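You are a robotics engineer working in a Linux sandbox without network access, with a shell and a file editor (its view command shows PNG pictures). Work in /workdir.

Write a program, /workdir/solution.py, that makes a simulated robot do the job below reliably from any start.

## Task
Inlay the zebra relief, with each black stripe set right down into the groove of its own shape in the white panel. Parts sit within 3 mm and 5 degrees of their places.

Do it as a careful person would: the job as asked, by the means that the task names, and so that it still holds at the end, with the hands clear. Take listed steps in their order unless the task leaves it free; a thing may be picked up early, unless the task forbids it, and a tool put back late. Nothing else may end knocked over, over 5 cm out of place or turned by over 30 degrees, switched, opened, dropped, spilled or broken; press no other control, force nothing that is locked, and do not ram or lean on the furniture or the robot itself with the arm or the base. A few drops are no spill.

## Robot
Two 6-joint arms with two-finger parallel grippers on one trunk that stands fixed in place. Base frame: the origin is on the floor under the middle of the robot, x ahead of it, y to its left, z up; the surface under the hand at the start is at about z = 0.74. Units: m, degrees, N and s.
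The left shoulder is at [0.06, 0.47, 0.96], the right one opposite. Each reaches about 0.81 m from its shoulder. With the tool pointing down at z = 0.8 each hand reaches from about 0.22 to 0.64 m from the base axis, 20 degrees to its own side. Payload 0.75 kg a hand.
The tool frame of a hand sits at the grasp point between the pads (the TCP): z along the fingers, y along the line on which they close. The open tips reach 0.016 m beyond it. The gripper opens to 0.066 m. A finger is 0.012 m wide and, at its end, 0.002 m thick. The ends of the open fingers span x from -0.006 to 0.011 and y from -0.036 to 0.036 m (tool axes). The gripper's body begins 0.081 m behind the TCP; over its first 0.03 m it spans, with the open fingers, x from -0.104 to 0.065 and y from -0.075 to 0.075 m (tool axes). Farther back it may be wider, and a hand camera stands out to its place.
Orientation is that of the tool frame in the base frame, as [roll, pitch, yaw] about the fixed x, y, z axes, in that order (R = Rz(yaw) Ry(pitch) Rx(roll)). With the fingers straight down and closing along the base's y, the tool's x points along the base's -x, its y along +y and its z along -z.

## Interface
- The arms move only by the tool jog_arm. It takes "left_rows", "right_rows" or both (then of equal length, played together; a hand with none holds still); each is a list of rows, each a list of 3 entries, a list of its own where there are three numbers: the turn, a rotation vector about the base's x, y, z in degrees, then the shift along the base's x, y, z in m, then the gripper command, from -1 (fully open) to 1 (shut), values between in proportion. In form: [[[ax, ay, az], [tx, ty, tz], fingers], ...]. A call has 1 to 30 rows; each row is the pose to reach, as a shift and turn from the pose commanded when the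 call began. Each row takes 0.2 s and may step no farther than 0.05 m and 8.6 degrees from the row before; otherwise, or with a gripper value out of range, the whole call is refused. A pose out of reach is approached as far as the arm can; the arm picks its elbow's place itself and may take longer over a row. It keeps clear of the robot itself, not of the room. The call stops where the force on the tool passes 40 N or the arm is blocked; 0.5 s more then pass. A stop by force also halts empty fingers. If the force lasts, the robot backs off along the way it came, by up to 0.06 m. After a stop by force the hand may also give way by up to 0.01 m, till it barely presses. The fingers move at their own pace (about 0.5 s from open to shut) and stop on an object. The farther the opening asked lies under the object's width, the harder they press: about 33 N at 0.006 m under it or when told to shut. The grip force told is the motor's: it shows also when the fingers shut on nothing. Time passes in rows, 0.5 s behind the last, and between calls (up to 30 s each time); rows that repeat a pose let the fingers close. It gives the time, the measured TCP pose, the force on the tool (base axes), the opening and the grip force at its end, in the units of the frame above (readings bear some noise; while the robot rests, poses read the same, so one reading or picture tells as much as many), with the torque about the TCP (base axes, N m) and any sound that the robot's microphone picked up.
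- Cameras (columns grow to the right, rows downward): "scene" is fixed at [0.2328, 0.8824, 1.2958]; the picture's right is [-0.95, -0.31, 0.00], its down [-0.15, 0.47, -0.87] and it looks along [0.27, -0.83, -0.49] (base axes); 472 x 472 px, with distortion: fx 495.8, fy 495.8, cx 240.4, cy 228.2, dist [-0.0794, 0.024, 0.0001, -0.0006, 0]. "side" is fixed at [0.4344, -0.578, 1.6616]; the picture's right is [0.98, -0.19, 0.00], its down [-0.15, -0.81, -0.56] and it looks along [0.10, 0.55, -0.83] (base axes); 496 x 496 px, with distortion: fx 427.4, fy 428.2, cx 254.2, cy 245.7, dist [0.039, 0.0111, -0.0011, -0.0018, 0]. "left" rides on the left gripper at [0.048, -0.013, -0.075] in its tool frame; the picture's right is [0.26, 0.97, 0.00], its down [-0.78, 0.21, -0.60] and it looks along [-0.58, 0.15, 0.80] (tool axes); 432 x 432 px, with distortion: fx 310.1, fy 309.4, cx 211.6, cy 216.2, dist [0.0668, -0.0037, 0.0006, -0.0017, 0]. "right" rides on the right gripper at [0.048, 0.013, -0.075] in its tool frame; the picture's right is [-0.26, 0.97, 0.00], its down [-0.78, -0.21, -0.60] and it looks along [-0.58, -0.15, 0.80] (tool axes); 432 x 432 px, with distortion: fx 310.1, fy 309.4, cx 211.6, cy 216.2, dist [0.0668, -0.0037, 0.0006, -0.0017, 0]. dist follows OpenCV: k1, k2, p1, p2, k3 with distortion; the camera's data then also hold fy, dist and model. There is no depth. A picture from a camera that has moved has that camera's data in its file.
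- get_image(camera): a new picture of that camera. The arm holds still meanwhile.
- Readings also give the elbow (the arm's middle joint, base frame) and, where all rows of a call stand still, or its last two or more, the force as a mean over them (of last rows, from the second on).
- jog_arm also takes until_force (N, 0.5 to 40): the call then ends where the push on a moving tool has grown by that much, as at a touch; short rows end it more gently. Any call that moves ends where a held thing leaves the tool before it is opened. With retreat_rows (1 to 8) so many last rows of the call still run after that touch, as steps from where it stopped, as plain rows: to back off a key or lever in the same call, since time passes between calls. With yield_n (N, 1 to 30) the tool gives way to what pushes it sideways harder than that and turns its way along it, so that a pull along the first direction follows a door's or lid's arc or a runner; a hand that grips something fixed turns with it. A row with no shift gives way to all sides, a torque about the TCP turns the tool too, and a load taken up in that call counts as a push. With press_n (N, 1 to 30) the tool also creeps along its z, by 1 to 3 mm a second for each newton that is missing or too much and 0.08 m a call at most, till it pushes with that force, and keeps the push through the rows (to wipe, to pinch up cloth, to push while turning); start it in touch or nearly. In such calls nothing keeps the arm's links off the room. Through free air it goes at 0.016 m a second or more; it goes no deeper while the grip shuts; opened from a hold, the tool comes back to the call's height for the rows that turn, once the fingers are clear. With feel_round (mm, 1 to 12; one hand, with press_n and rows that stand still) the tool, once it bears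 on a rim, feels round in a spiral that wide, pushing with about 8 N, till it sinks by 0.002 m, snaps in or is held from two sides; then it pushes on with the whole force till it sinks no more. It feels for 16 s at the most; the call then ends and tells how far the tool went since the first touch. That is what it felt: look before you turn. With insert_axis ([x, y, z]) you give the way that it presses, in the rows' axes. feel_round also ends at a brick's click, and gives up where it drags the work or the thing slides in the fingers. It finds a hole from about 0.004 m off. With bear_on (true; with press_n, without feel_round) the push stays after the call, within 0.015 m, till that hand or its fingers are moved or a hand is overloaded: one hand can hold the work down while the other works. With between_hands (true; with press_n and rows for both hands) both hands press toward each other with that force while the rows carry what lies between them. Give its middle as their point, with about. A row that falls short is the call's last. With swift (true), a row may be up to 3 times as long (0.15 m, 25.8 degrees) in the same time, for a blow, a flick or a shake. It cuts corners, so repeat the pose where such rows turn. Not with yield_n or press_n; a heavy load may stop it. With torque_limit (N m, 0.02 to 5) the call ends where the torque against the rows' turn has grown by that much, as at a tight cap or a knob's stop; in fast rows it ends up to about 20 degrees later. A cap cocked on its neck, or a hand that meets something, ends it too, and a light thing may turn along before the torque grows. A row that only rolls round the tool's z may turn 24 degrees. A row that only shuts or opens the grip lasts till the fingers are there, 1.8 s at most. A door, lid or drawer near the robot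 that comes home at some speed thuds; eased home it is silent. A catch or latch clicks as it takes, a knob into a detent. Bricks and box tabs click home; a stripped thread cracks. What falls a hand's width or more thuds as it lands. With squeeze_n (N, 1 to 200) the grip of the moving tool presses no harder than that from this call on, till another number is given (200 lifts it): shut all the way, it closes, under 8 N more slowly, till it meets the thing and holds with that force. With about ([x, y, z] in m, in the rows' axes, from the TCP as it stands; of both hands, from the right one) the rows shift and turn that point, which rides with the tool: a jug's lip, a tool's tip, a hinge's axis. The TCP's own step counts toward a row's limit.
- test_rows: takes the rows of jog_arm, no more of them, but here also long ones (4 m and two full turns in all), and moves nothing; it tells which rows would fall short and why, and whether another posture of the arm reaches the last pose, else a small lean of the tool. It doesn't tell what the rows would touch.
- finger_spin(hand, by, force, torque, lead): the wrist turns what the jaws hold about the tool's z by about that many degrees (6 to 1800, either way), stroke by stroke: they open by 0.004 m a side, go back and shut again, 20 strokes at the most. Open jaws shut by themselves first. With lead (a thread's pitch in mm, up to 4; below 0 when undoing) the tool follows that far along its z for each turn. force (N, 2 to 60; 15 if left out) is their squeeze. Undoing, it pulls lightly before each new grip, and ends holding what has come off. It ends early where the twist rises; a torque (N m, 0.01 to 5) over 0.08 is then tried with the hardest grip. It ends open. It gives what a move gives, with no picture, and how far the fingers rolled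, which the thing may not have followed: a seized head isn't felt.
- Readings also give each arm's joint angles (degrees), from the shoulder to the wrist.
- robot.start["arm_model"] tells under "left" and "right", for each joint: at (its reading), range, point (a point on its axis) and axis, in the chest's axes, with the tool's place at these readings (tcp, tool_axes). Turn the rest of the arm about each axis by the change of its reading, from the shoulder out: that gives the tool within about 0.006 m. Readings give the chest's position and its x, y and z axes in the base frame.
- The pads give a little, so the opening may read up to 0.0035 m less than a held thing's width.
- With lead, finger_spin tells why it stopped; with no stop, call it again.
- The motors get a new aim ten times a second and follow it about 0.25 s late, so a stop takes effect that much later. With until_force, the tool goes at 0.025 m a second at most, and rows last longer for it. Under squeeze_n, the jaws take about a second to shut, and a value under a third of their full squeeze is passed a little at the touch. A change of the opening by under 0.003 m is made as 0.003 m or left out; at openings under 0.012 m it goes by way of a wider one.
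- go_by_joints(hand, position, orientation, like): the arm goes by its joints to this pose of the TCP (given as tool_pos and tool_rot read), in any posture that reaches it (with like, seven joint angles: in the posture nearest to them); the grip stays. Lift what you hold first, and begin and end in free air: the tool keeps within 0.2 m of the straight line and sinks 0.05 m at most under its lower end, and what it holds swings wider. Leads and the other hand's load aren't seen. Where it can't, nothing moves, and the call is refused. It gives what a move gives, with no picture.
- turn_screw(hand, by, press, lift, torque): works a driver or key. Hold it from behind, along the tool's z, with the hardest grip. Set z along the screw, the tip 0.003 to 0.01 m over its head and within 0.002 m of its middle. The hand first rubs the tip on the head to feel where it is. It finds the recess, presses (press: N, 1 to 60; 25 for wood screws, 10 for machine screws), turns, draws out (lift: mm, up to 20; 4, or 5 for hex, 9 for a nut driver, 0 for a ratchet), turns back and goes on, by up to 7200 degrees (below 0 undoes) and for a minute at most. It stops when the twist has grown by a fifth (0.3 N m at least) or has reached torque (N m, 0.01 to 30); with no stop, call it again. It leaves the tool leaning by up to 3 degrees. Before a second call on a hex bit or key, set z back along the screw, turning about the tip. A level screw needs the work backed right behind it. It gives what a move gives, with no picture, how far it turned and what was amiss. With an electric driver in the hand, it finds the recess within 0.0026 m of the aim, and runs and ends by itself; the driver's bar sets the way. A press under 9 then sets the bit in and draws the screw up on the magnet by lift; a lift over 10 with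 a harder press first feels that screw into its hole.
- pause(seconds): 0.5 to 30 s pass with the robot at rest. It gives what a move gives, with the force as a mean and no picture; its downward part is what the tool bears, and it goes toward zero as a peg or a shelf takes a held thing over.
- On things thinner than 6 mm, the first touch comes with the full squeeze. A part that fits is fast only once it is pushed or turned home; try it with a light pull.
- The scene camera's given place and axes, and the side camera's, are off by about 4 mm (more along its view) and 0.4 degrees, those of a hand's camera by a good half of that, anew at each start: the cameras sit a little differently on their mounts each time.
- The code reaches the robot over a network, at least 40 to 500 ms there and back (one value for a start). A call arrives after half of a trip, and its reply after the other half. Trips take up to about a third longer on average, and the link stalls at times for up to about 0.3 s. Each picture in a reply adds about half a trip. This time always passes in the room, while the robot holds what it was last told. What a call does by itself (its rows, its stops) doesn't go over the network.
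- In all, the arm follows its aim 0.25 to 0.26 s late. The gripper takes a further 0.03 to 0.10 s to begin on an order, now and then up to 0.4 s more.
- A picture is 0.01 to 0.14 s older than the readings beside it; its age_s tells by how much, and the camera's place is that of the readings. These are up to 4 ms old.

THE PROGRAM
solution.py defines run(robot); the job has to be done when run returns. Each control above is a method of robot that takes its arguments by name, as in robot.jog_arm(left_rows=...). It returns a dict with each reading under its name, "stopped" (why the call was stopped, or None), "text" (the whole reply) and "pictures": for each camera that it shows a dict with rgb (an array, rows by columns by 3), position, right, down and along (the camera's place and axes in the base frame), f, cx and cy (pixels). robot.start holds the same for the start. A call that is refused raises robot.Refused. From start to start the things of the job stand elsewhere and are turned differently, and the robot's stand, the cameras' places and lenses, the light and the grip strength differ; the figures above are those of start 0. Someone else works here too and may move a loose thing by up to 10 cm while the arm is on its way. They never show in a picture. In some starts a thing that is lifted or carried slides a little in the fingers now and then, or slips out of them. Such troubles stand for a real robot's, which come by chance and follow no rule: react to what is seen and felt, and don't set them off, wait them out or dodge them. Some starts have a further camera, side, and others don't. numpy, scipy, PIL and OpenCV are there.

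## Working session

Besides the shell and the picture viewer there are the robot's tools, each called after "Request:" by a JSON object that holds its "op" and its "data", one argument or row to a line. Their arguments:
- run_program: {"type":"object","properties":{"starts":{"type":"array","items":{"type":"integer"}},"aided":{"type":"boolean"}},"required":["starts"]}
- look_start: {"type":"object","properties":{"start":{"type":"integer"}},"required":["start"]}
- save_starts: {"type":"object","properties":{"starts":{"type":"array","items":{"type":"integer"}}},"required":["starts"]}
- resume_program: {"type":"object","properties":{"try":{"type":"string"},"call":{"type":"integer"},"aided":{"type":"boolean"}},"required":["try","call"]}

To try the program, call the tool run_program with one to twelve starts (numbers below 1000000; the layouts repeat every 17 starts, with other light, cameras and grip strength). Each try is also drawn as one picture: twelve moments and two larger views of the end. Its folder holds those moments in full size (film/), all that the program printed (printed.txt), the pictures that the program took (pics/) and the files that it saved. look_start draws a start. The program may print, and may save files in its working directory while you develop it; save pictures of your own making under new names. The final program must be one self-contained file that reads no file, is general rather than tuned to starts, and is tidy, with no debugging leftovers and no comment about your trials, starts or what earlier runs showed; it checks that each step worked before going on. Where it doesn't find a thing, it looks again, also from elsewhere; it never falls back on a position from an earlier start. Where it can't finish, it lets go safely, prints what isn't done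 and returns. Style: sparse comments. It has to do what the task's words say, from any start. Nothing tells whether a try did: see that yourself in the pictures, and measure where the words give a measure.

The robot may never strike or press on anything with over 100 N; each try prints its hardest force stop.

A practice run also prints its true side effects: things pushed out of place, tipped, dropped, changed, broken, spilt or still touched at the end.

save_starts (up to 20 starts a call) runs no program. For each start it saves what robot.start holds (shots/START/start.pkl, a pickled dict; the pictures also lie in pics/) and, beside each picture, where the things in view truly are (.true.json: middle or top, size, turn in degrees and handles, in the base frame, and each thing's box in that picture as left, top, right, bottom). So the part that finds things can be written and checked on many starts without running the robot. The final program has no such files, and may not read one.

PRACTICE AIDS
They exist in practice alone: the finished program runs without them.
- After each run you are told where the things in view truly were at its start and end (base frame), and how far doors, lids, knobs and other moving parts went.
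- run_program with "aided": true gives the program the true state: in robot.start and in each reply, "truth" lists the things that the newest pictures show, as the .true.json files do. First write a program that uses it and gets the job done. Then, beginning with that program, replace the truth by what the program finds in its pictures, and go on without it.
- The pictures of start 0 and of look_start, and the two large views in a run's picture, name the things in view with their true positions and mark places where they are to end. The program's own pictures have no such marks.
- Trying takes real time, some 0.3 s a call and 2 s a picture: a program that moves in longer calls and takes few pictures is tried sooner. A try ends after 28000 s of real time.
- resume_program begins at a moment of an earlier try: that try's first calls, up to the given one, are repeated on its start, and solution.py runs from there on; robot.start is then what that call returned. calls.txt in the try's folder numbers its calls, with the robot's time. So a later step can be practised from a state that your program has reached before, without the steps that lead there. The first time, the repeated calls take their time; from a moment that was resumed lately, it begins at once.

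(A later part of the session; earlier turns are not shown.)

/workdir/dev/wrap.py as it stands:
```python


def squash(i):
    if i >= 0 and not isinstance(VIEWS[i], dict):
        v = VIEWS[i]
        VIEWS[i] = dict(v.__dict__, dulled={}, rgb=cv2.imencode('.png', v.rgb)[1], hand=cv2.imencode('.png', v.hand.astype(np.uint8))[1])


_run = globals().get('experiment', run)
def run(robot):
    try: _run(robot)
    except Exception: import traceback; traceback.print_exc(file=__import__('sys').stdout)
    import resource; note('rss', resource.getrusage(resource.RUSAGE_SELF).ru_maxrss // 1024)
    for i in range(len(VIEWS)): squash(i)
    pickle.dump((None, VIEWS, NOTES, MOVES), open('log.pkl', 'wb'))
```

View /workdir/runs/030_start84210/film.png

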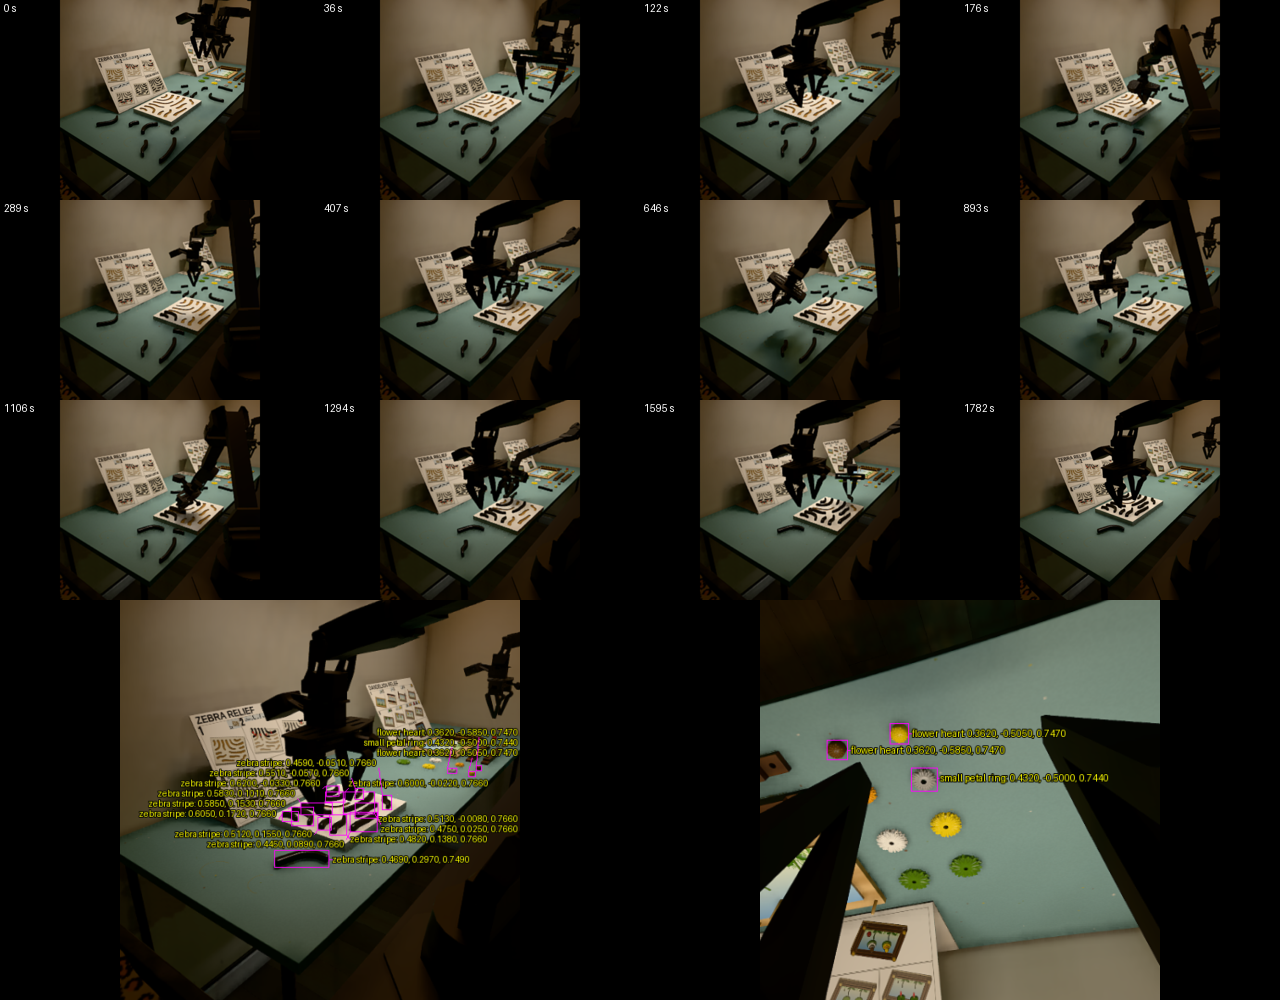

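```bash
cd /workdir && wc -l src/*.py && cat build.py && sed -n 260,640p solution.py
```

```text
   99 src/a_geom.py
  161 src/b_kit.py
  310 src/c_vision.py
   73 src/d_kin.py
  211 src/e_arm.py
  197 src/f_plan.py
  220 src/g_eyes.py
  298 src/h_work.py
 1569 total
import sys,glob
mode=sys.argv[1]; extra=sys.argv[2:]
files=sorted(glob.glob('src/[a-z]_*.py'))
s=''.join(open(f).read() for f in files)
if mode=='final':
    s=''.join(l for l in s.splitlines(True) if '#DBG' not in l)
else:
    s=s.replace('import cv2\n','import cv2, pickle, time\nLOG=[]\nimport numpy as np\nnp.set_printoptions(suppress=True,linewidth=200,precision=2)\n',1)
    s+=''.join(open(f).read() for f in extra+['dev/wrap.py'])
open('solution.py','w').write(s); compile(s,'solution.py','exec'); print(len(s.splitlines()),'lines')

# ---------------------------------------------------------------- vision

BLEED = 0.2  # pixels by which blur lets the light eat into black edges, until it is measured


def sample(image, uv):
    if not uv.size:
        return np.zeros(uv.shape[:-1] + image.shape[2:])
    image = image.astype(np.float32, copy=False)
    return cv2.remap(image, uv.astype(np.float32), None, cv2.INTER_LINEAR, borderMode=cv2.BORDER_REPLICATE)


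def camera_pose(picture):
    u, _, vt = np.linalg.svd(np.column_stack([picture["right"], picture["down"], picture["along"]]))
    return frame(u @ vt, picture["position"])


class View:
    def __init__(self, picture):
        self.rgb = np.ascontiguousarray(picture["rgb"], np.uint8)
        self.focal = np.array([picture["f"], picture.get("fy", picture["f"])])
        self.centre = np.array([picture["cx"], picture["cy"]])
        self.dist = np.array(picture.get("dist", np.zeros(5)), float)
        self.pose = camera_pose(picture)
        self.hand = np.zeros(self.rgb.shape[:2], bool)
        self.dulled, self.bleed = {}, BLEED

    def pixels(self, local):
        depth = np.maximum(local[..., 2], 2 * MM)
        x, y = local[..., 0] / depth, local[..., 1] / depth
        r = np.minimum(x * x + y * y, 1.5)
        k1, k2, p1, p2, k3 = self.dist
        gain = 1 + r * (k1 + r * (k2 + r * k3))
        xy = np.clip(x * y, -1, 1)
        uv = np.stack([x * gain + 2 * p1 * xy + p2 * (r + 2 * np.minimum(x * x, r)),
                       y * gain + 2 * p2 * xy + p1 * (r + 2 * np.minimum(y * y, r))], -1)
        return np.clip(uv * self.focal + self.centre, -2e4, 2e4)

    def project(self, points):
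        return self.pixels((points - self.pose[:3, 3]) @ self.pose[:3, :3])

    def inside(self, uv, margin=0):
        return ((uv >= margin) & (uv <= np.array(self.hand.shape[::-1]) - 1 - margin)).all(-1)

    def at(self, mask, uv):
        """The mask's values at these pixels; true beyond the picture."""
        ij = np.clip(np.round(uv).astype(int), 0, np.array(mask.shape[::-1]) - 1)
        return mask[ij[..., 1], ij[..., 0]] | ~self.inside(uv, 1)

    def worth(self, points):
        """How well points are shown: from near and from above."""
        ray = self.pose[:3, 3] - points
        return np.maximum(ray[..., 2], 0) ** 4 / norm(ray) ** 6 / 10

    def draw(self, solids, grow=0):
        """The pixels covered by convex solids, each given by its corners."""
        mask = np.zeros(self.hand.shape, np.uint8)
        for corners in solids:
            hull = cv2.convexHull(np.round(self.project(corners) * 8).astype(np.int32))
            cv2.fillConvexPoly(mask, hull, 1, shift=3)
        return cv2.dilate(mask, disc(grow)) > 0

    def hiding(self, poses, grow):
        """The pixels covered by the hand or by stripes at these poses."""
        return self.hand | self.draw([solid for i, T in poses.items() for solid in STRIPES[i].solids(T)], grow)

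    def edges(self, uv, normal, reach, glint, inverted):
        """How far along each normal the best step in colour lies, and whether there is one.

        Highlights up to the radius `glint` are ignored; a step from light to dark counts by the share `inverted`.
        """
        if glint not in self.dulled:
            self.dulled[glint] = cv2.morphologyEx(self.rgb, cv2.MORPH_OPEN, disc(glint))
        steps = np.arange(-np.ceil(reach) - 4, np.ceil(reach) + 4.1, 0.5)
        at, aside = uv[:, None] + steps[:, None] * normal[:, None], normal[:, None, ::-1] * [1, -1]
        image = self.dulled[glint].astype(np.float32)
        line = sum(sample(image, at + d * aside) for d in (-1.5, 0, 1.5)) / 3
        rise = line[:, 4:] - line[:, :-4]
        sharp = rise[:, 4:-4] - (rise[:, 8:] + rise[:, :-8]) / 2
        strength = np.where((sharp * rise[:, 4:-4]).sum(-1) > 0, norm(sharp) / np.sqrt(3), 0)
        peak, light, steps = strength[:, 1:-1], line[:, 7:-7].mean(-1), steps[7:-7]
        score = np.where(sharp[:, 1:-1].sum(-1) > 0, 1, inverted) * np.sqrt(peak / (light + 25))
        score *= (peak >= strength[:, 2:]) & (peak > strength[:, :-2]) & (peak > 3 + 0.04 * light)
        rows, best = np.arange(len(uv)), (score * np.exp(-0.5 * (steps / reach) ** 2)).argmax(1)
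        a, b, c = (strength[rows, best + i] for i in range(3))
        return steps[best] + 0.25 * (a - c) / np.minimum(a - 2 * b + c, -1e-6) + self.bleed, score[rows, best] > 0


class Fit:
    """The pose of a model whose outline lies on the edges in the views.

    `spread` tells how far it may stray from `guess`: turns about and shifts along its own axes.
    """

    def __init__(self, model, views, guess, spread, reaches, hidden=None):
        self.pose = guess
        hidden = hidden or [view.hand for view in views]
        prior = np.diag(1 / np.square(spread))
        for reach in reaches:
            parts = [self.measure(model, view, mask, reach) for view, mask in zip(views, hidden)]
            slope, offset, found, width, blur = (np.concatenate(part) for part in zip(*parts))
            strayed, step = untwist(inverse(guess) @ self.pose), np.zeros(6)
            for _ in range(4):
                weight = found / (1 + ((offset - slope @ step) / width) ** 2) ** 2 / (2 * width) ** 2
                self.information = slope.T @ (slope * weight[:, None]) + prior
                step = np.linalg.solve(self.information, slope.T @ (weight * offset) - prior @ strayed)
            self.pose = self.pose @ twist(step)
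        left = (offset - slope @ step)[found]
        misses, self.swell = np.abs(left) / blur[found], left[np.abs(left) < 1.5].sum() / (len(left) + 1)
        self.count = int((misses < 1.7).sum())
        self.share = self.count / max(len(found), 1)
        self.quality = np.exp(-0.5 * misses ** 2).sum() / (len(found) + 3)

    def measure(self, model, view, hidden, reach):
        points, tangents, outward = model.outline(view, self.pose)
        to_camera = inverse(view.pose) @ self.pose
        local = apply(to_camera, points)
        uv = view.pixels(local)
        slopes = np.stack([view.pixels(local + 1e-5 * axis) - uv for axis in to_camera[:3, :3].T], -1) / 1e-5
        normal = unit(np.einsum("nij,nj->ni", slopes, tangents))[:, ::-1] * [1, -1]
        gradient = np.einsum("ni,nij->nj", normal, slopes)
        facing = np.sign((gradient * outward).sum(1))[:, None]
        normal, gradient = normal * facing, gradient * facing
        usable = view.inside(uv, 3) & ~view.at(hidden, uv + 2.5 * normal) & ~view.at(view.hand, uv)
        points, uv, normal, gradient = points[usable], uv[usable], normal[usable], gradient[usable]
        scale = view.focal[0] / max(np.median(local[usable, 2]), 0.05) if usable.any() else 0
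        pixels = np.clip(reach * scale, 2, 30)
        offset, found = view.edges(uv, normal, pixels, round(model.glint * scale * (reach > 3 * MM)), model.inverted)
        width, blur = np.outer([pixels / 3, np.hypot(0.55, 0.2 * MM * scale)], np.ones(len(uv)))
        return np.c_[np.cross(points, gradient), gradient], offset, found, width, blur


def spread(tilt, yaw, slide, rise):
    return np.array([tilt * DEG, tilt * DEG, yaw * DEG, slide * MM, slide * MM, rise * MM])


def grid(x, y, z):
    return np.stack(np.broadcast_arrays(x[:, None], y[None], z), -1)


def relief(image, valid):
    blur = lambda a: cv2.GaussianBlur(a.astype(np.float32), (0, 0), 2.5)
    return (np.clip(image - blur(image * valid) / (blur(valid) + 1e-6), -0.3, 0.3) * valid).astype(np.float32)


def panel_guesses(view, yaws, cell=4 * MM):
    """Likely poses of the panel, by matching its pattern against the picture seen from above."""
    xs, ys = np.arange(0.1, 0.9, cell), np.arange(-0.5, 0.6, cell)
    uv = view.project(grid(xs, ys, PANEL_TOP))
    valid = ~view.at(view.hand, uv)
    seen = relief(np.log(sample(view.rgb, uv)[..., 2] + 10), valid)
    half = int(norm(PANEL_HALF) / cell) + 3
    found = []
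    for yaw in yaws:
        pattern = np.zeros((2 * half + 1,) * 2, np.uint8)
        for rings, value in (([BORDER], 255), (GROOVES, 0)):
            rings = [(ring @ turn(2, yaw)[:2, :2].T / cell + half)[:, ::-1] * 16 for ring in rings]
            cv2.fillPoly(pattern, [np.round(ring).astype(np.int32) for ring in rings], value, cv2.LINE_AA, 4)
        pattern = relief(pattern / 300, np.ones(pattern.shape))
        match = cv2.filter2D(seen, -1, pattern, borderType=cv2.BORDER_CONSTANT)
        i, j = np.unravel_index(match.argmax(), match.shape)
        found.append((match[i, j], flat(xs[i], ys[j], yaw, PANEL_TOP)))
    return [pose for _, pose in sorted(found, key=lambda f: -f[0])[:4]]


def track_panel(view, guess, model=Panel(), leeway=spread(4, 5, 20, 10)):
    fit = Fit(model, [view], guess, leeway, np.array([9, 9, 7, 7, 5, 5, 3, 2, 1, 0.6]) * MM)
    fit.good = fit.count > 60 and fit.share > 0.7
    return fit


def find_panel(view, yaws, *how):
    return max((track_panel(view, guess, *how) for guess in panel_guesses(view, yaws)), key=lambda fit: fit.count)


def on_panel(panel, points, margin=0.0):
    return (np.abs(apply(inverse(panel), points)[..., :2]) < PANEL_HALF + margin).all(-1)


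def disc(radius):
    return cv2.getStructuringElement(cv2.MORPH_ELLIPSE, (2 * radius + 1, 2 * radius + 1))


class Plan:
    """The views merged into a plan of the table: +1 where something narrow and black lies, -1 where not."""
    CELL, LIFT = 2.5 * MM, 9 * MM

    def __init__(self, views, panel, low=(0.1, -0.6), high=(0.85, 0.65)):
        self.points = grid(*(np.arange(a, b, self.CELL) for a, b in zip(low, high)), 0.0)
        self.points[..., 2] = np.where(on_panel(panel, self.points), PANEL_TOP, TABLE) + self.LIFT
        total, weights, top = 0.0, 0.02, on_panel(panel, self.points, -3 * MM)
        for view in views:
            uv = view.project(self.points)
            shown = ~view.at(view.hand, uv)
            light = cv2.morphologyEx(np.log(sample(view.rgb[..., :2].max(-1), uv) + 8), cv2.MORPH_OPEN, disc(1))
            framed = np.where(top & shown, light, light.max(where=top & shown, initial=0))
            on_table, on_top = (cv2.morphologyEx(image, cv2.MORPH_BLACKHAT, disc(9)) for image in (light, framed))
            weight, depth = shown * view.worth(self.points), np.where(top, on_top - 1.3, on_table - 0.65)
            total, weights = total + weight * np.clip(depth / 0.3, -1, 1), weights + weight
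        self.black = (total / weights).astype(np.float32)

    def footprint(self, index, pose, shape=None):
        """The cells under a stripe, on the plan or else on a patch of this shape around the origin."""
        mask = np.zeros(shape or self.black.shape, np.uint8)
        corner = -(np.array(shape) // 2) * self.CELL if shape else self.points[0, 0, :2]
        for solid in STRIPES[index].solids(pose):
            cells = np.round((solid[:, :2] - corner)[:, ::-1] / self.CELL * 16).astype(np.int32)
            cv2.fillConvexPoly(mask, cv2.convexHull(cells), 1, shift=4)
        return mask

    def claim(self, poses):
        """Takes the black of known stripes off the plan."""
        for index, pose in poses.items():
            self.black[cv2.dilate(self.footprint(index, pose), disc(1)) > 0] = -0.3

    def guesses(self, index, count, posture=np.eye(4)):
        """The poses at which a stripe's footprint covers the most black, with their scores."""
        size, found, kept = 2 * int(norm(STRIPES[index].corners).max() / self.CELL) + 11, [], []
        for yaw in np.arange(0, 360, 6) * DEG:
            inner = self.footprint(index, turn(2, yaw) @ posture, (size, size))
            outer = cv2.dilate(inner, disc(3)) - cv2.dilate(inner, disc(1))
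            match = cv2.filter2D(self.black, -1, inner / inner.sum() - outer / outer.sum()) / 2
            for i, j in np.argwhere((match > 0.3) & (match == cv2.dilate(match, disc(4)))):
                found.append((match[i, j], self.points[i, j], yaw))
        for score, point, yaw in sorted(found, key=lambda f: -f[0]):
            if len(kept) < count and all(norm(point - p) > 20 * MM or abs(wrapped(yaw - y)) > 1 for _, p, y in kept):
                kept.append((score, point, yaw))
        return [(score, flat(*point[:2], yaw, point[2] - self.LIFT) @ posture) for score, point, yaw in kept]


WIDE = np.array([12, 9, 7, 5, 3.5, 2.5, 1.5, 1, 0.7]) * MM


def fit_stripe(index, views, guess):
    """How well a stripe fits upright near a guess and its pose there, from the few views that show it best."""
    stripe = STRIPES[index]
    points, along = apply(guess, stripe.line + 9 * MM * UP), unit(stripe.chord) * 4 * MM
    shown = np.array([(~view.at(view.hand, view.project(points))).mean() for view in views])
    worth = shown ** 4 * [view.worth(guess[:3, 3]) for view in views] + 1e-9
    chosen = [i for i in np.argsort(worth)[::-1][:3] if worth[i] >= 0.25 * worth.max()]

    def fit_from(start, reaches):
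        fits = [Fit(stripe, [views[i]], start, spread(0.3, 8, 6, 0.5), reaches) for i in chosen]
        quality = np.array([fit.quality for fit in fits])
        return np.average(quality, weights=worth[chosen] ** 0.5), fits[np.argmax(quality ** 4 * worth[chosen])].pose

    best = fit_from(guess, WIDE)
    for start in (guess, best[1], best[1] @ shift(*along), best[1] @ shift(*-along)):
        if 0.4 < best[0] < 0.85:
            best = max(best, fit_from(start, WIDE[3:]), key=lambda fit: fit[0])
    return best


def fit_seated(index, views, seat, hidden):
    """A stripe's pose about its groove, be it right down, on the rim or up at one end."""
    stripe = SUNKEN[index]
    pitch = np.r_[np.cross(UP, stripe.chord) * DEPTH / norm(stripe.chord) ** 2, 0, 0, 0]
    starts = [seat, raised(seat, DEPTH), *(raised(seat, DEPTH / 2) @ twist(way * pitch) for way in (1, -1))]
    fits = []
    for start in starts:
        fits.append(Fit(stripe, views, start, spread(3, 3, 2, 2), WIDE[4:], hidden))
        if fits[0].quality > 0.8:
            break
    fit = max(fits, key=lambda fit: fit.quality)
    off = apply(inverse(seat) @ fit.pose, stripe.line) - stripe.line
    fit.good = fit.share > 0.72 and np.abs(off[:, 2]).max() < 1.8 * MM and norm(off[:, :2]).max() < 2.2 * MM
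    return fit


def best_set(fits, plan):
    """Of fits (index, quality, pose), those that explain the most without sharing a stripe or a place."""
    if not fits:
        return {}
    gains = [(quality - 0.45) * norm(STRIPES[index].chord) for index, quality, _ in fits]
    cores = [cv2.erode(plan.footprint(index, pose), disc(1)).ravel() for index, _, pose in fits]
    shared = np.r_[np.unique(cores, axis=1).T, [[fit[0] == other[0] for fit in fits] for other in fits]]
    taken = optimize.milp(-np.array(gains), constraints=(shared, 0, 1), integrality=1, bounds=(0, 1)).x > 0.5
    return {index: pose for (index, _, pose), take in zip(fits, taken) if take}


def identify(views, plan, wanted):
    """Poses of the wanted stripes that stand upright on the table; the long ones are claimed first."""
    fits, left = [], set(wanted)
    for shortest in (0.1, 0.07, 0):
        batch = {index for index in left if norm(STRIPES[index].chord) > shortest}
        fits += [(index, *fit_stripe(index, views, guess)) for index in batch
                 for _, guess in plan.guesses(index, 8) if guess[2, 3] < TABLE + DEPTH]
        found, left = best_set([fit for fit in fits if fit[1] > 0.58], plan), left - batch
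        plan.claim(found)
    return found


def any_guesses(plan, index):
    """Likely poses of a stripe that may have fallen, the likeliest first."""
    guesses = [guess for posture in STRIPES[index].postures() for guess in plan.guesses(index, 3, posture)]
    return [pose for _, pose in sorted(guesses, key=lambda guess: -guess[0])]


def fit_fallen(index, views, plan, hidden):
    """The pose of a stripe in any attitude, perhaps on top of others, that fits all the views; or else None."""
    fits = [Fit(STRIPES[index], views, raised(guess, lift), spread(20, 20, 8, 8), WIDE[1:], hidden)
            for guess in any_guesses(plan, index) for lift in ([0, 10 * MM] if guess[2, 3] > PANEL_TOP - MM else [0])]
    fit = max(fits, key=lambda fit: (fit.quality - 0.4) * fit.count, default=None)
    return fit.pose if fit and fit.quality > 0.5 and fit.count > 60 else None


# ---------------------------------------------------------------- arms

UPPER_ARM, FOREARM, HAND, CRANK = 0.3059, 0.300, 0.1997, 11.31 * DEG
BASE_FRONT, BASE_TOP, OPEN = 0.18, 0.86, 66 * MM
SIGN = {"left": -1, "right": 1}
LOWEST = np.array([-170, -95, 32, -170, 10, -171]) * DEG
HIGHEST = np.array([170, 69, 170, 170, 122, 171]) * DEG


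def shoulder(side):
    return np.array([0.06, -0.47 * SIGN[side], 0.96])


def forward(side, q):
    s = SIGN[side]
    upper = frame(p=shoulder(side)) @ turn(2, s * q[..., 0]) @ turn(1, q[..., 1] + CRANK) @ shift(z=UPPER_ARM)
    wrist = upper @ turn(1, q[..., 2] - CRANK) @ shift(z=FOREARM)
    return wrist @ turn(2, s * q[..., 3]) @ turn(1, q[..., 4]) @ turn(2, s * q[..., 5]) @ shift(z=HAND)


def joints(side, T):
    """Elbow-up joint angles for a tool pose (or poses); the arm is stretched toward one beyond reach."""
    s = SIGN[side]
    w = T[..., :3, 3] - HAND * T[..., :3, 2] - shoulder(side)
    d = np.clip(norm(w), 0.01, UPPER_ARM + FOREARM - 1e-9)
    waist = np.arctan2(w[..., 1], w[..., 0])
    slope = np.arctan2(norm(w[..., :2]), w[..., 2])
    upper = slope - np.arccos((UPPER_ARM ** 2 + d * d - FOREARM ** 2) / (2 * UPPER_ARM * d)) - CRANK
    fore = slope + np.arccos((FOREARM ** 2 + d * d - UPPER_ARM ** 2) / (2 * FOREARM * d))
    M = turn(1, -fore) @ turn(2, -waist) @ T
    return np.stack([s * waist, upper, fore - upper, s * np.arctan2(M[..., 1, 2], M[..., 0, 2]),
                     np.arccos(np.clip(M[..., 2, 2], -1, 1)), s * np.arctan2(M[..., 2, 1], -M[..., 2, 0])], -1)


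class Calibration:
    """Joint offsets and the true seats of an arm and its camera, learnt from views of the panel."""
    SPREAD = np.r_[np.array([1.5, 1, 1, 3, 3, 3]) * DEG, spread(0.3, 0.3, 12, 6), spread(0.25, 0.25, 2.5, 2.5)]

    def __init__(self, side, mount):
        self.side, self.drawn_mount = side, mount
        self.adopt(np.zeros(18))

    def adopt(self, values):
        self.values, self.offsets = values, values[:6]
        self.seat = shift(*shoulder(self.side)) @ twist(values[6:12]) @ shift(*-shoulder(self.side))
        self.mount = twist(values[12:]) @ self.drawn_mount

    def tool(self, q):
        return self.seat @ forward(self.side, q + self.offsets)

    def joints(self, tool):
        return joints(self.side, inverse(self.seat) @ tool) - self.offsets

    def learn(self, sightings, panel):
        """Fits sightings of the panel, which lies at the given pose; returns the mean squared miss in sigmas."""
        q, seen, weight = map(np.array, zip(*sightings))

        def misses(scaled):
            self.adopt(scaled * self.SPREAD)
            error = inverse(self.tool(q) @ self.mount @ seen) @ panel
            error = np.c_[Rotation.from_matrix(error[:, :3, :3]).as_rotvec(), error[:, :3, 3]]
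            return np.einsum("nij,nj->ni", weight, error).ravel()

        best = optimize.least_squares(lambda x: np.r_[misses(x), x], self.values / self.SPREAD)
        return np.mean(misses(best.x) ** 2)


def sighting(view, fit):
    """Joint readings, the panel's pose in the camera's frame and the weight that it deserves."""
    doubt = np.linalg.inv(fit.information) + np.diag(spread(0.03, 0.03, 0.15, 0.15) ** 2)
    return view.q, inverse(view.pose) @ fit.pose, np.linalg.cholesky(np.linalg.inv(doubt)).T


class Trouble(Exception):
```

```bash
cd /workdir && cat src/f_plan.py src/g_eyes.py
```

```text
# ---------------------------------------------------------------- planning

Job = namedtuple("Job", "cost index arm hold width rest")
RELAY_COST, MOST_FAILURES, RUN_UP = 4, 10, 25 * MM


def places_along(stripe, *angles):
    """Every segment of a stripe, either way round and with all these angles: middles, yaws, widths and angles."""
    line, half = stripe.line[2:-2], stripe.half[2:-2]
    choices = np.meshgrid([0, np.pi], *(np.array(row) * DEG for row in angles), range(len(line) - 1), indexing="ij")
    flip, *angles, segment = (choice.ravel() for choice in choices)
    middle, along = (line[1:] + line[:-1])[segment] / 2, np.diff(line, axis=0)[segment]
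    return middle, np.arctan2(along[:, 1], along[:, 0]) + flip, (half[1:] + half[:-1])[segment], *angles


class Grasps:
    """Ways to hold an upright stripe: tool poses in its frame, with its widths there and their costs."""

    def __init__(self, stripe, tilts):
        middle, yaw, self.widths, lean, tilt = places_along(stripe, range(-30, 43, 6), tilts)
        tip = middle + np.outer(7 + 5 * np.abs(np.sin(lean)) + 5 * np.abs(np.sin(tilt)), UP * MM)
        self.holds = tool_at(tip, yaw, lean, tilt)
        self.stances = np.arange(len(tip)).reshape(-1, len(stripe.line) - 5)
        self.costs = (norm(middle) / (25 * MM)) ** 2 + (lean / (25 * DEG)) ** 2 + (tilt / (7 * DEG)) ** 2


class Pinches:
    """The same for a stripe that lies anyhow: on its walls or on its base and back, the tips clear of the ground."""

    def __init__(self, stripe, place, panel):
        middle, yaw, widths, lean, side = places_along(stripe, range(-30, 43, 6), range(0, 360, 90))
        tools = place @ tool_at(middle + 8.8 * MM * UP, yaw, lean, side) @ shift(z=4.5 * MM)
        ground = np.where(on_panel(panel, tips(tools), 10 * MM), PANEL_TOP, TABLE)
        lift = np.maximum(ground + np.abs(tools[:, 2, :2]) @ [6 * MM, 16 * MM] + 0.5 * MM - tips(tools)[:, 2], 0)
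        self.holds = inverse(place) @ frame(p=np.outer(lift, UP)) @ tools
        self.widths = np.where(np.abs(np.sin(side)) > 0.5, 18 * MM, widths)
        slant = self.holds[:, :3, 2] @ unit(stripe.chord)
        self.costs = (norm(middle) / (20 * MM)) ** 2 + np.minimum((slant / (4 * DEG)) ** 2, 15)
        self.costs += np.where(lift < 8 * MM, (lift / (3 * MM)) ** 2, np.inf)


def lettings_go(index, hold):
    """The poses over a table's origin at which a stripe in this hold can be let go: upright, or else rolled."""
    stripe = STRIPES[index]
    poses = np.array([twist(np.r_[unit(stripe.chord) * roll * DEG, 0, 0, 0]) for roll in range(0, 360, 45)])
    steep = -(poses @ hold)[:, 2, 2]
    poses = poses[:1] if steep[0] > 0.55 else poses[steep >= min(0.55, steep.max())]
    return [raised(pose, -apply(pose, stripe.corners)[:, 2].min()) for pose in poses]


def sweep(tools):
    """For tools that are tipped to roll a stripe over, the level way toward the gripper's body; else none."""
    across = tools[..., :3, 1]
    return unit(across * [1, 1, 0]) * -np.sign(across[..., 2:]) * (np.abs(across[..., 2:]) > 0.55)


LEVEL_GRASPS = [Grasps(stripe, [0]) for stripe in STRIPES]
ALL_GRASPS = [Grasps(stripe, [0, -8, 8, -16, 16, -24, 24]) for stripe in STRIPES]


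def standing(index, pose):
    """Whether a stripe stands upright on the table."""
    return pose[2, 2] > 0.9 and apply(pose, STRIPES[index].line)[:, 2].max() < TABLE + 6 * MM


def room(tools, widths, obstacles):
    """The gap between the nearest obstacle and fingers that are shut to these widths."""
    x, y, z = np.moveaxis(apply(inverse(tools), obstacles) - TIP, -1, 0)
    beside = np.abs(y) - np.asarray(widths)[..., None] / 2 - 2.2 * MM + 0.43 * z
    return np.maximum.reduce([np.abs(x) - 6 * MM + 0.25 * z, beside, 3 * z]).min(-1, initial=0.05)


class Layout:
    """Where the panel and the stripes lie, and what can be done with them."""

    def __init__(self, panel):
        self.panel, self.places, self.inlaid = panel, {}, {}
        self.bounds, self.pull = None, 0.0
        self.failures, self.chance = Counter(), np.random.default_rng(0)

    def seat(self, index):
        return self.panel @ STRIPES[index].seat

    def move_panel(self, pose):
        self.panel = level(pose, PANEL_TOP)

    def poses(self, without=None):
        poses = {**self.places, **{index: self.panel @ pose for index, pose in self.inlaid.items()}}
        return {index: pose for index, pose in poses.items() if index != without}

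    def obstacles(self, without=None):
        """Points along the upper edges of the panel and the stripes."""
        edges = [apply(pose, STRIPES[index].rim) for index, pose in self.poses(without).items()]
        return np.vstack([apply(self.panel, lifted(along_ring(BORDER, 6 * MM)[0])), *edges])

    def in_lane(self, points, margin):
        """Whether points lie where the panel is or is still to be pulled."""
        return np.any([on_panel(shift(-x) @ self.panel, points, margin) for x in (0, self.pull)], 0)

    def astray(self, index):
        return not standing(index, self.places[index])

    def blockers(self):
        """The stripes that are astray or in the way of the pull."""
        return [index for index, pose in self.places.items() if self.failures[index] < MOST_FAILURES and (
            self.astray(index) or self.pull and self.in_lane(apply(pose, STRIPES[index].rim), 15 * MM).any())]

    def effort(self, arm, tools, widths=0.0, obstacles=()):
        """The cost of bringing the fingers to these poses."""
        body = apply(tools, BODY)
        ground = np.where(on_panel(self.panel, body, 0.06), PANEL_TOP + 13 * MM, TABLE + 18 * MM)
        headroom = (body[..., 2] - ground).min(-1)
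        cost = arm.strain(raised(tools, 0.03)) + (np.maximum(arm.overhang(tools), 0) / (25 * MM)) ** 2
        cost += np.where(headroom > 3 * MM, 3 * np.maximum(1 - headroom / (20 * MM), 0) ** 2, np.inf)
        crowded = crowding(tools, 30 * MM)
        cost += np.where(crowded < 0, 3 * np.maximum(1 + crowded / (25 * MM), 0) ** 2, np.inf)
        free = np.isfinite(cost)
        if free.any() and len(obstacles):
            near = cKDTree(tips(tools[free])).query(obstacles)[0] < 0.05
            gap = room(tools[free], widths[free], obstacles[near])
            cost[free] += np.where(gap > 1 * MM, 8 * np.maximum(1 - gap / (14 * MM), 0) ** 2, np.inf)
        return cost

    def grasp_costs(self, arm, index, pose, grasps):
        """After failures, chance makes other grasps than before the cheapest."""
        costs = grasps.costs + self.effort(arm, pose @ grasps.holds, grasps.widths, self.obstacles(index))
        return costs + self.chance.uniform(0, 1.5 * self.failures[index], len(costs))

    def inlay_costs(self, arm, index):
        """A hold costs more where the camera doesn't see the near end of the stripe, and with it any slide."""
        grasps = LEVEL_GRASPS[index]
        ends = apply(inverse(grasps.holds), STRIPES[index].line[[0, -1]] + 15 * MM * UP)
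        seen = apply(inverse(arm.model.mount), ends)
        shown = (ends[..., 0] > 10 * MM) & (np.abs(seen[..., :2]).max(-1) < 0.65 * seen[..., 2])
        return self.grasp_costs(arm, index, self.seat(index), grasps) + 2.5 * ~shown.any(-1)

    def direct(self, arm, index):
        grasps = LEVEL_GRASPS[index]
        costs = self.inlay_costs(arm, index) + self.grasp_costs(arm, index, self.places[index], grasps)
        best = costs.argmin()
        return Job(costs[best], index, arm, grasps.holds[best], grasps.widths[best], None)

    def rests(self, index):
        """Free poses for a stripe on the part of the table where the kit was laid out, with their costs."""
        low, high = self.bounds
        spots = frame(p=grid(*(np.arange(a, b, 20 * MM) for a, b in zip(low, high)), TABLE))
        poses = (spots[:, :, None] @ turn(2, np.arange(0, 360, 30) * DEG)).reshape(-1, 4, 4)
        rims = apply(poses, STRIPES[index].rim[::3])
        inset = np.minimum(rims[..., :2] - low, high - rims[..., :2]).min((1, 2))
        free = (inset > 0) & ~self.in_lane(rims, 20 * MM).any(1)
        gaps = cKDTree(self.obstacles(index)).query(rims[free])[0].min(-1, initial=0.04)
        costs = 3 * (1 - gaps / 0.04) + 1.5 * np.maximum(1 - inset[free] / 0.03, 0)
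        return poses[free][gaps > 18 * MM], costs[gaps > 18 * MM]

    def relay(self, arms, index):
        """The best way to put a stripe down somewhere else, from where it can be inlaid."""
        (rests, costs), plain, place = self.rests(index), LEVEL_GRASPS[index], self.places[index]
        grasps = Pinches(STRIPES[index], place, self.panel) if self.astray(index) else ALL_GRASPS[index]
        onward = np.full(len(rests), 40.0)
        for arm in arms:
            inlay = self.inlay_costs(arm, index) + plain.costs
            for best in (row[inlay[row].argmin()] for row in plain.stances if inlay[row].min() < 40):
                onward = np.minimum(onward, inlay[best] + self.effort(arm, rests @ plain.holds[best]))
        costs += RELAY_COST + onward + norm(rests[:, :3, 3] - place[:3, 3])
        if self.astray(index):
            yaws = np.arctan2(*(rests[:, :2, :2] @ STRIPES[index].chord[:2]).T[::-1])
            costs += 3 * np.min([arm.strain(tool_at(rests[:, :3, 3], yaws + flip))
                                 for arm in arms for flip in (0, np.pi)], 0).clip(0, 10)
        jobs = [Job(np.inf, index, None, None, None, None)]
        for arm in arms if len(rests) else ():
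            pick = self.grasp_costs(arm, index, place, grasps)
            for best in np.argsort(pick)[:6]:
                cost, rest = self.best_rest(arm, index, grasps.holds[best], rests, costs)
                jobs.append(Job(pick[best] + cost, index, arm, grasps.holds[best], grasps.widths[best], rest))
        return cheapest(jobs)

    def best_rest(self, arm, index, hold, rests, costs):
        """The cost and the pose of the best way to let go of a stripe at one of these rests, as upright as may be."""
        ends = np.array([rests @ pose for pose in lettings_go(index, hold)])
        total = costs + np.arccos(np.clip(ends[..., 2, 2], -1, 1)) / (3 * DEG)
        for cost, tools in zip(total, ends @ hold):
            cost += self.effort(arm, tools)
            for way in (-RUN_UP, 15 * MM, 50 * MM) if sweep(tools).any() else ():
                swept = frame(p=sweep(tools) * way) @ tools
                cost += self.effort(arm, swept, np.full(len(tools), 0.03), self.obstacles(index)) / 3
                cost[swept[:, 0, 3] - HAND * swept[:, 0, 2] < BASE_FRONT + 0.08] = np.inf
        return total.min(), ends.reshape(-1, 4, 4)[total.argmin()]

    def job(self, arms, index):
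        job = cheapest([self.direct(arm, index) for arm in arms])
        return job if job.cost < 1.5 * RELAY_COST else cheapest([job, self.relay(arms, index)])


def cheapest(jobs):
    return min(jobs, key=lambda job: job.cost)


# ---------------------------------------------------------------- looking

# Ways for the left arm to look, mirrored for the right one: distance, yaw, lean and tilt; x, y, distance, yaw, lean.
PANEL_LOOKS = [(0.33, -50, -15, 0), (0.22, 70, -15, 12), (0.22, -10, -10, -12), (0.20, -45, 25, 0),
               (0.25, -100, -20, 10), (0.25, -140, -5, 0)]
TABLE_LOOKS = [(0.25, 0.20, 0.33, -75, -30), (0.20, 0.36, 0.36, -75, -20), (0.34, 0.47, 0.33, -105, -20),
               (0.75, 0.46, 0.36, -90, -25), (0.62, 0.37, 0.36, -90, -20), (0.56, 0.30, 0.36, -90, -30)]
ALL_ROUND = np.arange(-180, 180, 4) * DEG
EVERY_STRIPE = frozenset(range(len(STRIPES)))


class Lookout:
    """Keeps the layout up to date from the cameras."""

    def __init__(self, robot):
        self.robot, self.arms = robot, [Arm(robot, side) for side in SIGN]
        self.layout = None

    def use(self, arm):
        for other in self.arms:
            if other is not arm:
                other.park()

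    def look_from(self, arm, tool):
        self.use(arm)
        arm.travel(tool)
        return arm.look()

    def panel_views(self, arm, panel):
        s = -SIGN[arm.side]
        for distance, yaw, lean, tilt in PANEL_LOOKS:
            point = panel[:3, 3] + [-0.03, 0.04 * s, 0]
            yield self.look_from(arm, arm.watch(point, distance, s * yaw * DEG, lean * DEG, s * tilt * DEG))

    def table_views(self, arm):
        s = -SIGN[arm.side]
        for x, y, distance, yaw, lean in TABLE_LOOKS:
            yield self.look_from(arm, arm.watch(np.array([x, s * y, TABLE]), distance, s * yaw * DEG, lean * DEG))

    def first_sight(self):
        """The panel's pose from a fixed camera or, failing that, from a hand's."""
        def views():
            for camera in ("scene", "side"):
                if camera in self.robot.start["pictures"]:
                    yield View(self.robot.get_image(camera=camera)["pictures"][camera])
            for arm in self.arms:
                yield from self.table_views(arm)

        for view in views():
            fit = find_panel(view, ALL_ROUND)
            if fit.good:
                return level(fit.pose, PANEL_TOP)
        raise Trouble("the panel isn't to be seen")

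    def calibrate(self, arm, panel):
        """Learns an arm's errors from views of the panel and the table around it; returns these views."""
        views, sightings, swells = [], [], []
        arm.model.adopt(np.zeros(18))
        for view in self.panel_views(arm, panel):
            views.append(view)
            fit = track_panel(view, panel)
            if not fit.good:
                fit = find_panel(view, heading(panel) + np.arange(-9, 10, 3) * DEG)
            if fit.good:
                sightings.append(sighting(view, fit))
                swells.append(fit.swell + BLEED - view.bleed)
                arm.model.learn(sightings, panel)
        if len(sightings) < 4:
            raise Trouble(f"the {arm.side} hand's camera doesn't find the panel")
        arm.bleed = BLEED - 1.4 * np.median(swells)
        for view in self.table_views(arm):
            views.append(view)
            fit = track_panel(view, panel)
            if fit.good:
                sightings.append(sighting(view, fit))
        misses = arm.model.learn(sightings, panel)
        note('cal', arm.side, len(sightings), misses, arm.model.values, arm.bleed)  #DBG
        if misses > 50 or norm(arm.model.values[9:12]) > 45 * MM:
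            raise Trouble("the panel didn't stay in its place")
        return [arm.place(view) for view in views]

    def begin(self):
        panel = self.first_sight()
        for arm in self.arms:
            arm.fence = np.array([panel[0, 3] + PANEL_HALF[0] + 0.01, panel[1, 3], TABLE])
        views = [view for arm in self.arms for view in self.calibrate(arm, panel)]
        self.layout = Layout(panel)
        self.recognise(views)
        outlines = self.layout.obstacles()[:, :2]
        self.layout.bounds = outlines.min(0), outlines.max(0)

    def recognise(self, views):
        """Finds all the stripes that stand on the table; returns a plan of the black that is left."""
        layout = self.layout
        plan = Plan(views, layout.panel)
        layout.places = identify(views, plan, EVERY_STRIPE - set(layout.inlaid))
        note('found', {k: (round(QUALITY[k][0], 2), T) for k, T in layout.places.items()})  #DBG
        plan.claim(layout.poses())
        return plan

    def survey(self):
        """Looks over the whole table again, and closely at what may be a missing stripe."""
        layout, views = self.layout, []
        for arm in self.arms:
            views += [self.find_panel(arm), *self.table_views(arm)]
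        plan, (low, high) = self.recognise(views), layout.bounds
        for index in EVERY_STRIPE - set(layout.poses()):
            points = [guess[:3, 3] for guess in any_guesses(plan, index)]
            points = [point for point in points if ((low - 0.1 < point[:2]) & (point[:2] < high + 0.1)).all()]
            for _ in range(3):
                if points and index not in layout.places:
                    self.search(min(self.arms, key=lambda arm: norm(shoulder(arm.side) - points[0])), index, points[0])
                    points = [point for point in points if norm(point - points[0]) > 0.1]

    def search(self, arm, index, point):
        """Looks for a stripe around a point from three sides, and from nearer if it is astray."""
        layout = self.layout
        point, known = np.r_[point[:2], TABLE], layout.poses(index)
        for distance in (0.3, 0.2):
            views = [self.look_from(arm, arm.vantage(point, distance, self.bearing(arm, point) + np.array(yaws) * DEG))
                     for yaws in ((-90, -60), (-15, 15), (60, 90))]
            plan = Plan(views, layout.panel, point[:2] - 0.2, point[:2] + 0.2)
            plan.claim(known)
            pose = fit_fallen(index, views, plan, [view.hiding(known, 1) for view in views])
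            if pose is None:
                break
            layout.places[index], point = pose, pose[:3, 3]
            if standing(index, pose):
                layout.places[index] = level(pose, TABLE)
                break

    def bearing(self, arm, point):
        return np.arctan2(*(point - shoulder(arm.side))[1::-1])

    def find_panel(self, arm):
        """Finds the panel anew; returns the view that shows it."""
        layout = self.layout
        how = Panel(layout.inlaid), spread(0.5, 5, 20, 2)
        for view in self.panel_views(arm, layout.panel):
            fit = track_panel(view, layout.panel, *how)
            if not fit.good:
                fit = find_panel(view, heading(layout.panel) + np.arange(-60, 61, 4) * DEG, *how)
            note('find_panel', fit.count, fit.share, fit.pose)  #DBG
            if fit.good:
                layout.move_panel(fit.pose)
                return view
        raise Trouble("the panel isn't to be seen")

    def track(self, views, index, held=None):
        """The panel's pose as near views show it, with one stripe held or about its groove; None if it has moved."""
        layout = self.layout
        hidden = [view.hiding({**layout.places, index: layout.seat(index) if held is None else view.tool @ held}, 4)
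                  for view in views]
        model = Panel(layout.inlaid, index if held is None else None)
        seat = shift(*STRIPES[index].centre)  #DBG
        for reaches in ([4, 3, 2, 1, 0.6], [9, 9, 7, 5, 3, 2, 1, 0.6]):
            fit = Fit(model, views, layout.panel, spread(0.4, 2, 4, 1.5), np.array(reaches) * MM, hidden)
            note('track', index, fit.count, fit.share, untwist(inverse(layout.panel @ seat) @ fit.pose @ seat))  #DBG
            if fit.count > 25 and fit.share > 0.7:
                layout.move_panel(fit.pose)
                return fit.pose
        return None

    def in_hand(self, view, index, held):
        """The pose of the held stripe in the tool's frame; it may have slid or turned in the fingers."""
        pivot = flat(*tips(view.tool)[:2], attitude(view.tool)[0], 0)
        hidden = [view.hiding(self.layout.poses(index), 1)]
        guess, reaches = inverse(pivot) @ view.tool @ held, np.array([3, 2, 1.5, 1, 0.7, 0.5]) * MM

        def merit(fit):
            slip = inverse(pivot) @ fit.pose @ inverse(guess)
            return fit.quality - 0.008 * norm(slip[:2, 3]) / MM - 0.004 * abs(heading(slip)) / DEG

        starts = [flat(slide * MM, 0, yaw * DEG, 0) for slide, yaw in product(range(-8, 9, 4), range(-12, 13, 4))]
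        fit = max((Fit(STRIPES[index], [view], pivot @ start @ guess, spread(1.5, 3, 2, 0.5), reaches, hidden)
                   for start in starts), key=merit)
        note('in_hand', index, fit.count, fit.share, fit.quality, 0, untwist(inverse(pivot @ guess) @ fit.pose), pivot @ guess, fit.pose)  #DBG
        return inverse(view.tool) @ fit.pose if fit.share > 0.55 else held

    def judge(self, views, index, panel):
        """Fits a stripe about its groove; if it sits right down, it counts as inlaid."""
        layout = self.layout
        hidden = [view.hiding(layout.poses(index), 1) for view in views]
        fit = fit_seated(index, views, panel @ STRIPES[index].seat, hidden)
        note('seat', index, fit.count, fit.share, fit.quality, fit.off[:, 2].max(), fit.off[:, 2].min(), norm(fit.off[:, :2]).max())  #DBG
        if fit.good:
            layout.inlaid[index] = inverse(panel) @ fit.pose
        return fit

    def check_seat(self, arm, index, yaw):
        """Looks at a stripe in its groove from two sides."""
        layout = self.layout
        layout.inlaid.pop(index, None)
        for _ in range(2):
            views = [self.look_from(arm, arm.vantage(layout.seat(index)[:3, 3], 0.17, yaw + np.array(turns) * DEG))
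                     for turns in ([-15, 15], [-140, -110, -80, 80, 110, 140])]
            panel = self.track(views, index)
            if panel is None:
                self.find_panel(arm)
                continue
            fit = self.judge(views, index, panel)
            if fit.good:
                return
            if fit.share > 0.82:
                layout.places[index] = fit.pose
            break
        raise Trouble(f"stripe {index} doesn't sit in its groove")

    def doubtful(self):
        """The inlaid stripes that views of the whole panel don't show right down in their grooves."""
        layout, arm, views = self.layout, self.arms[0], []
        self.find_panel(arm)
        for view in self.panel_views(arm, layout.panel):
            fit = track_panel(view, layout.panel, Panel(layout.inlaid), spread(0.5, 2, 4, 2))
            if fit.good:
                view.pose = layout.panel @ inverse(fit.pose) @ view.pose
                views.append(view)
        return [index for index in sorted(layout.inlaid) if not (views and self.judge(views, index, layout.panel).good)]
```

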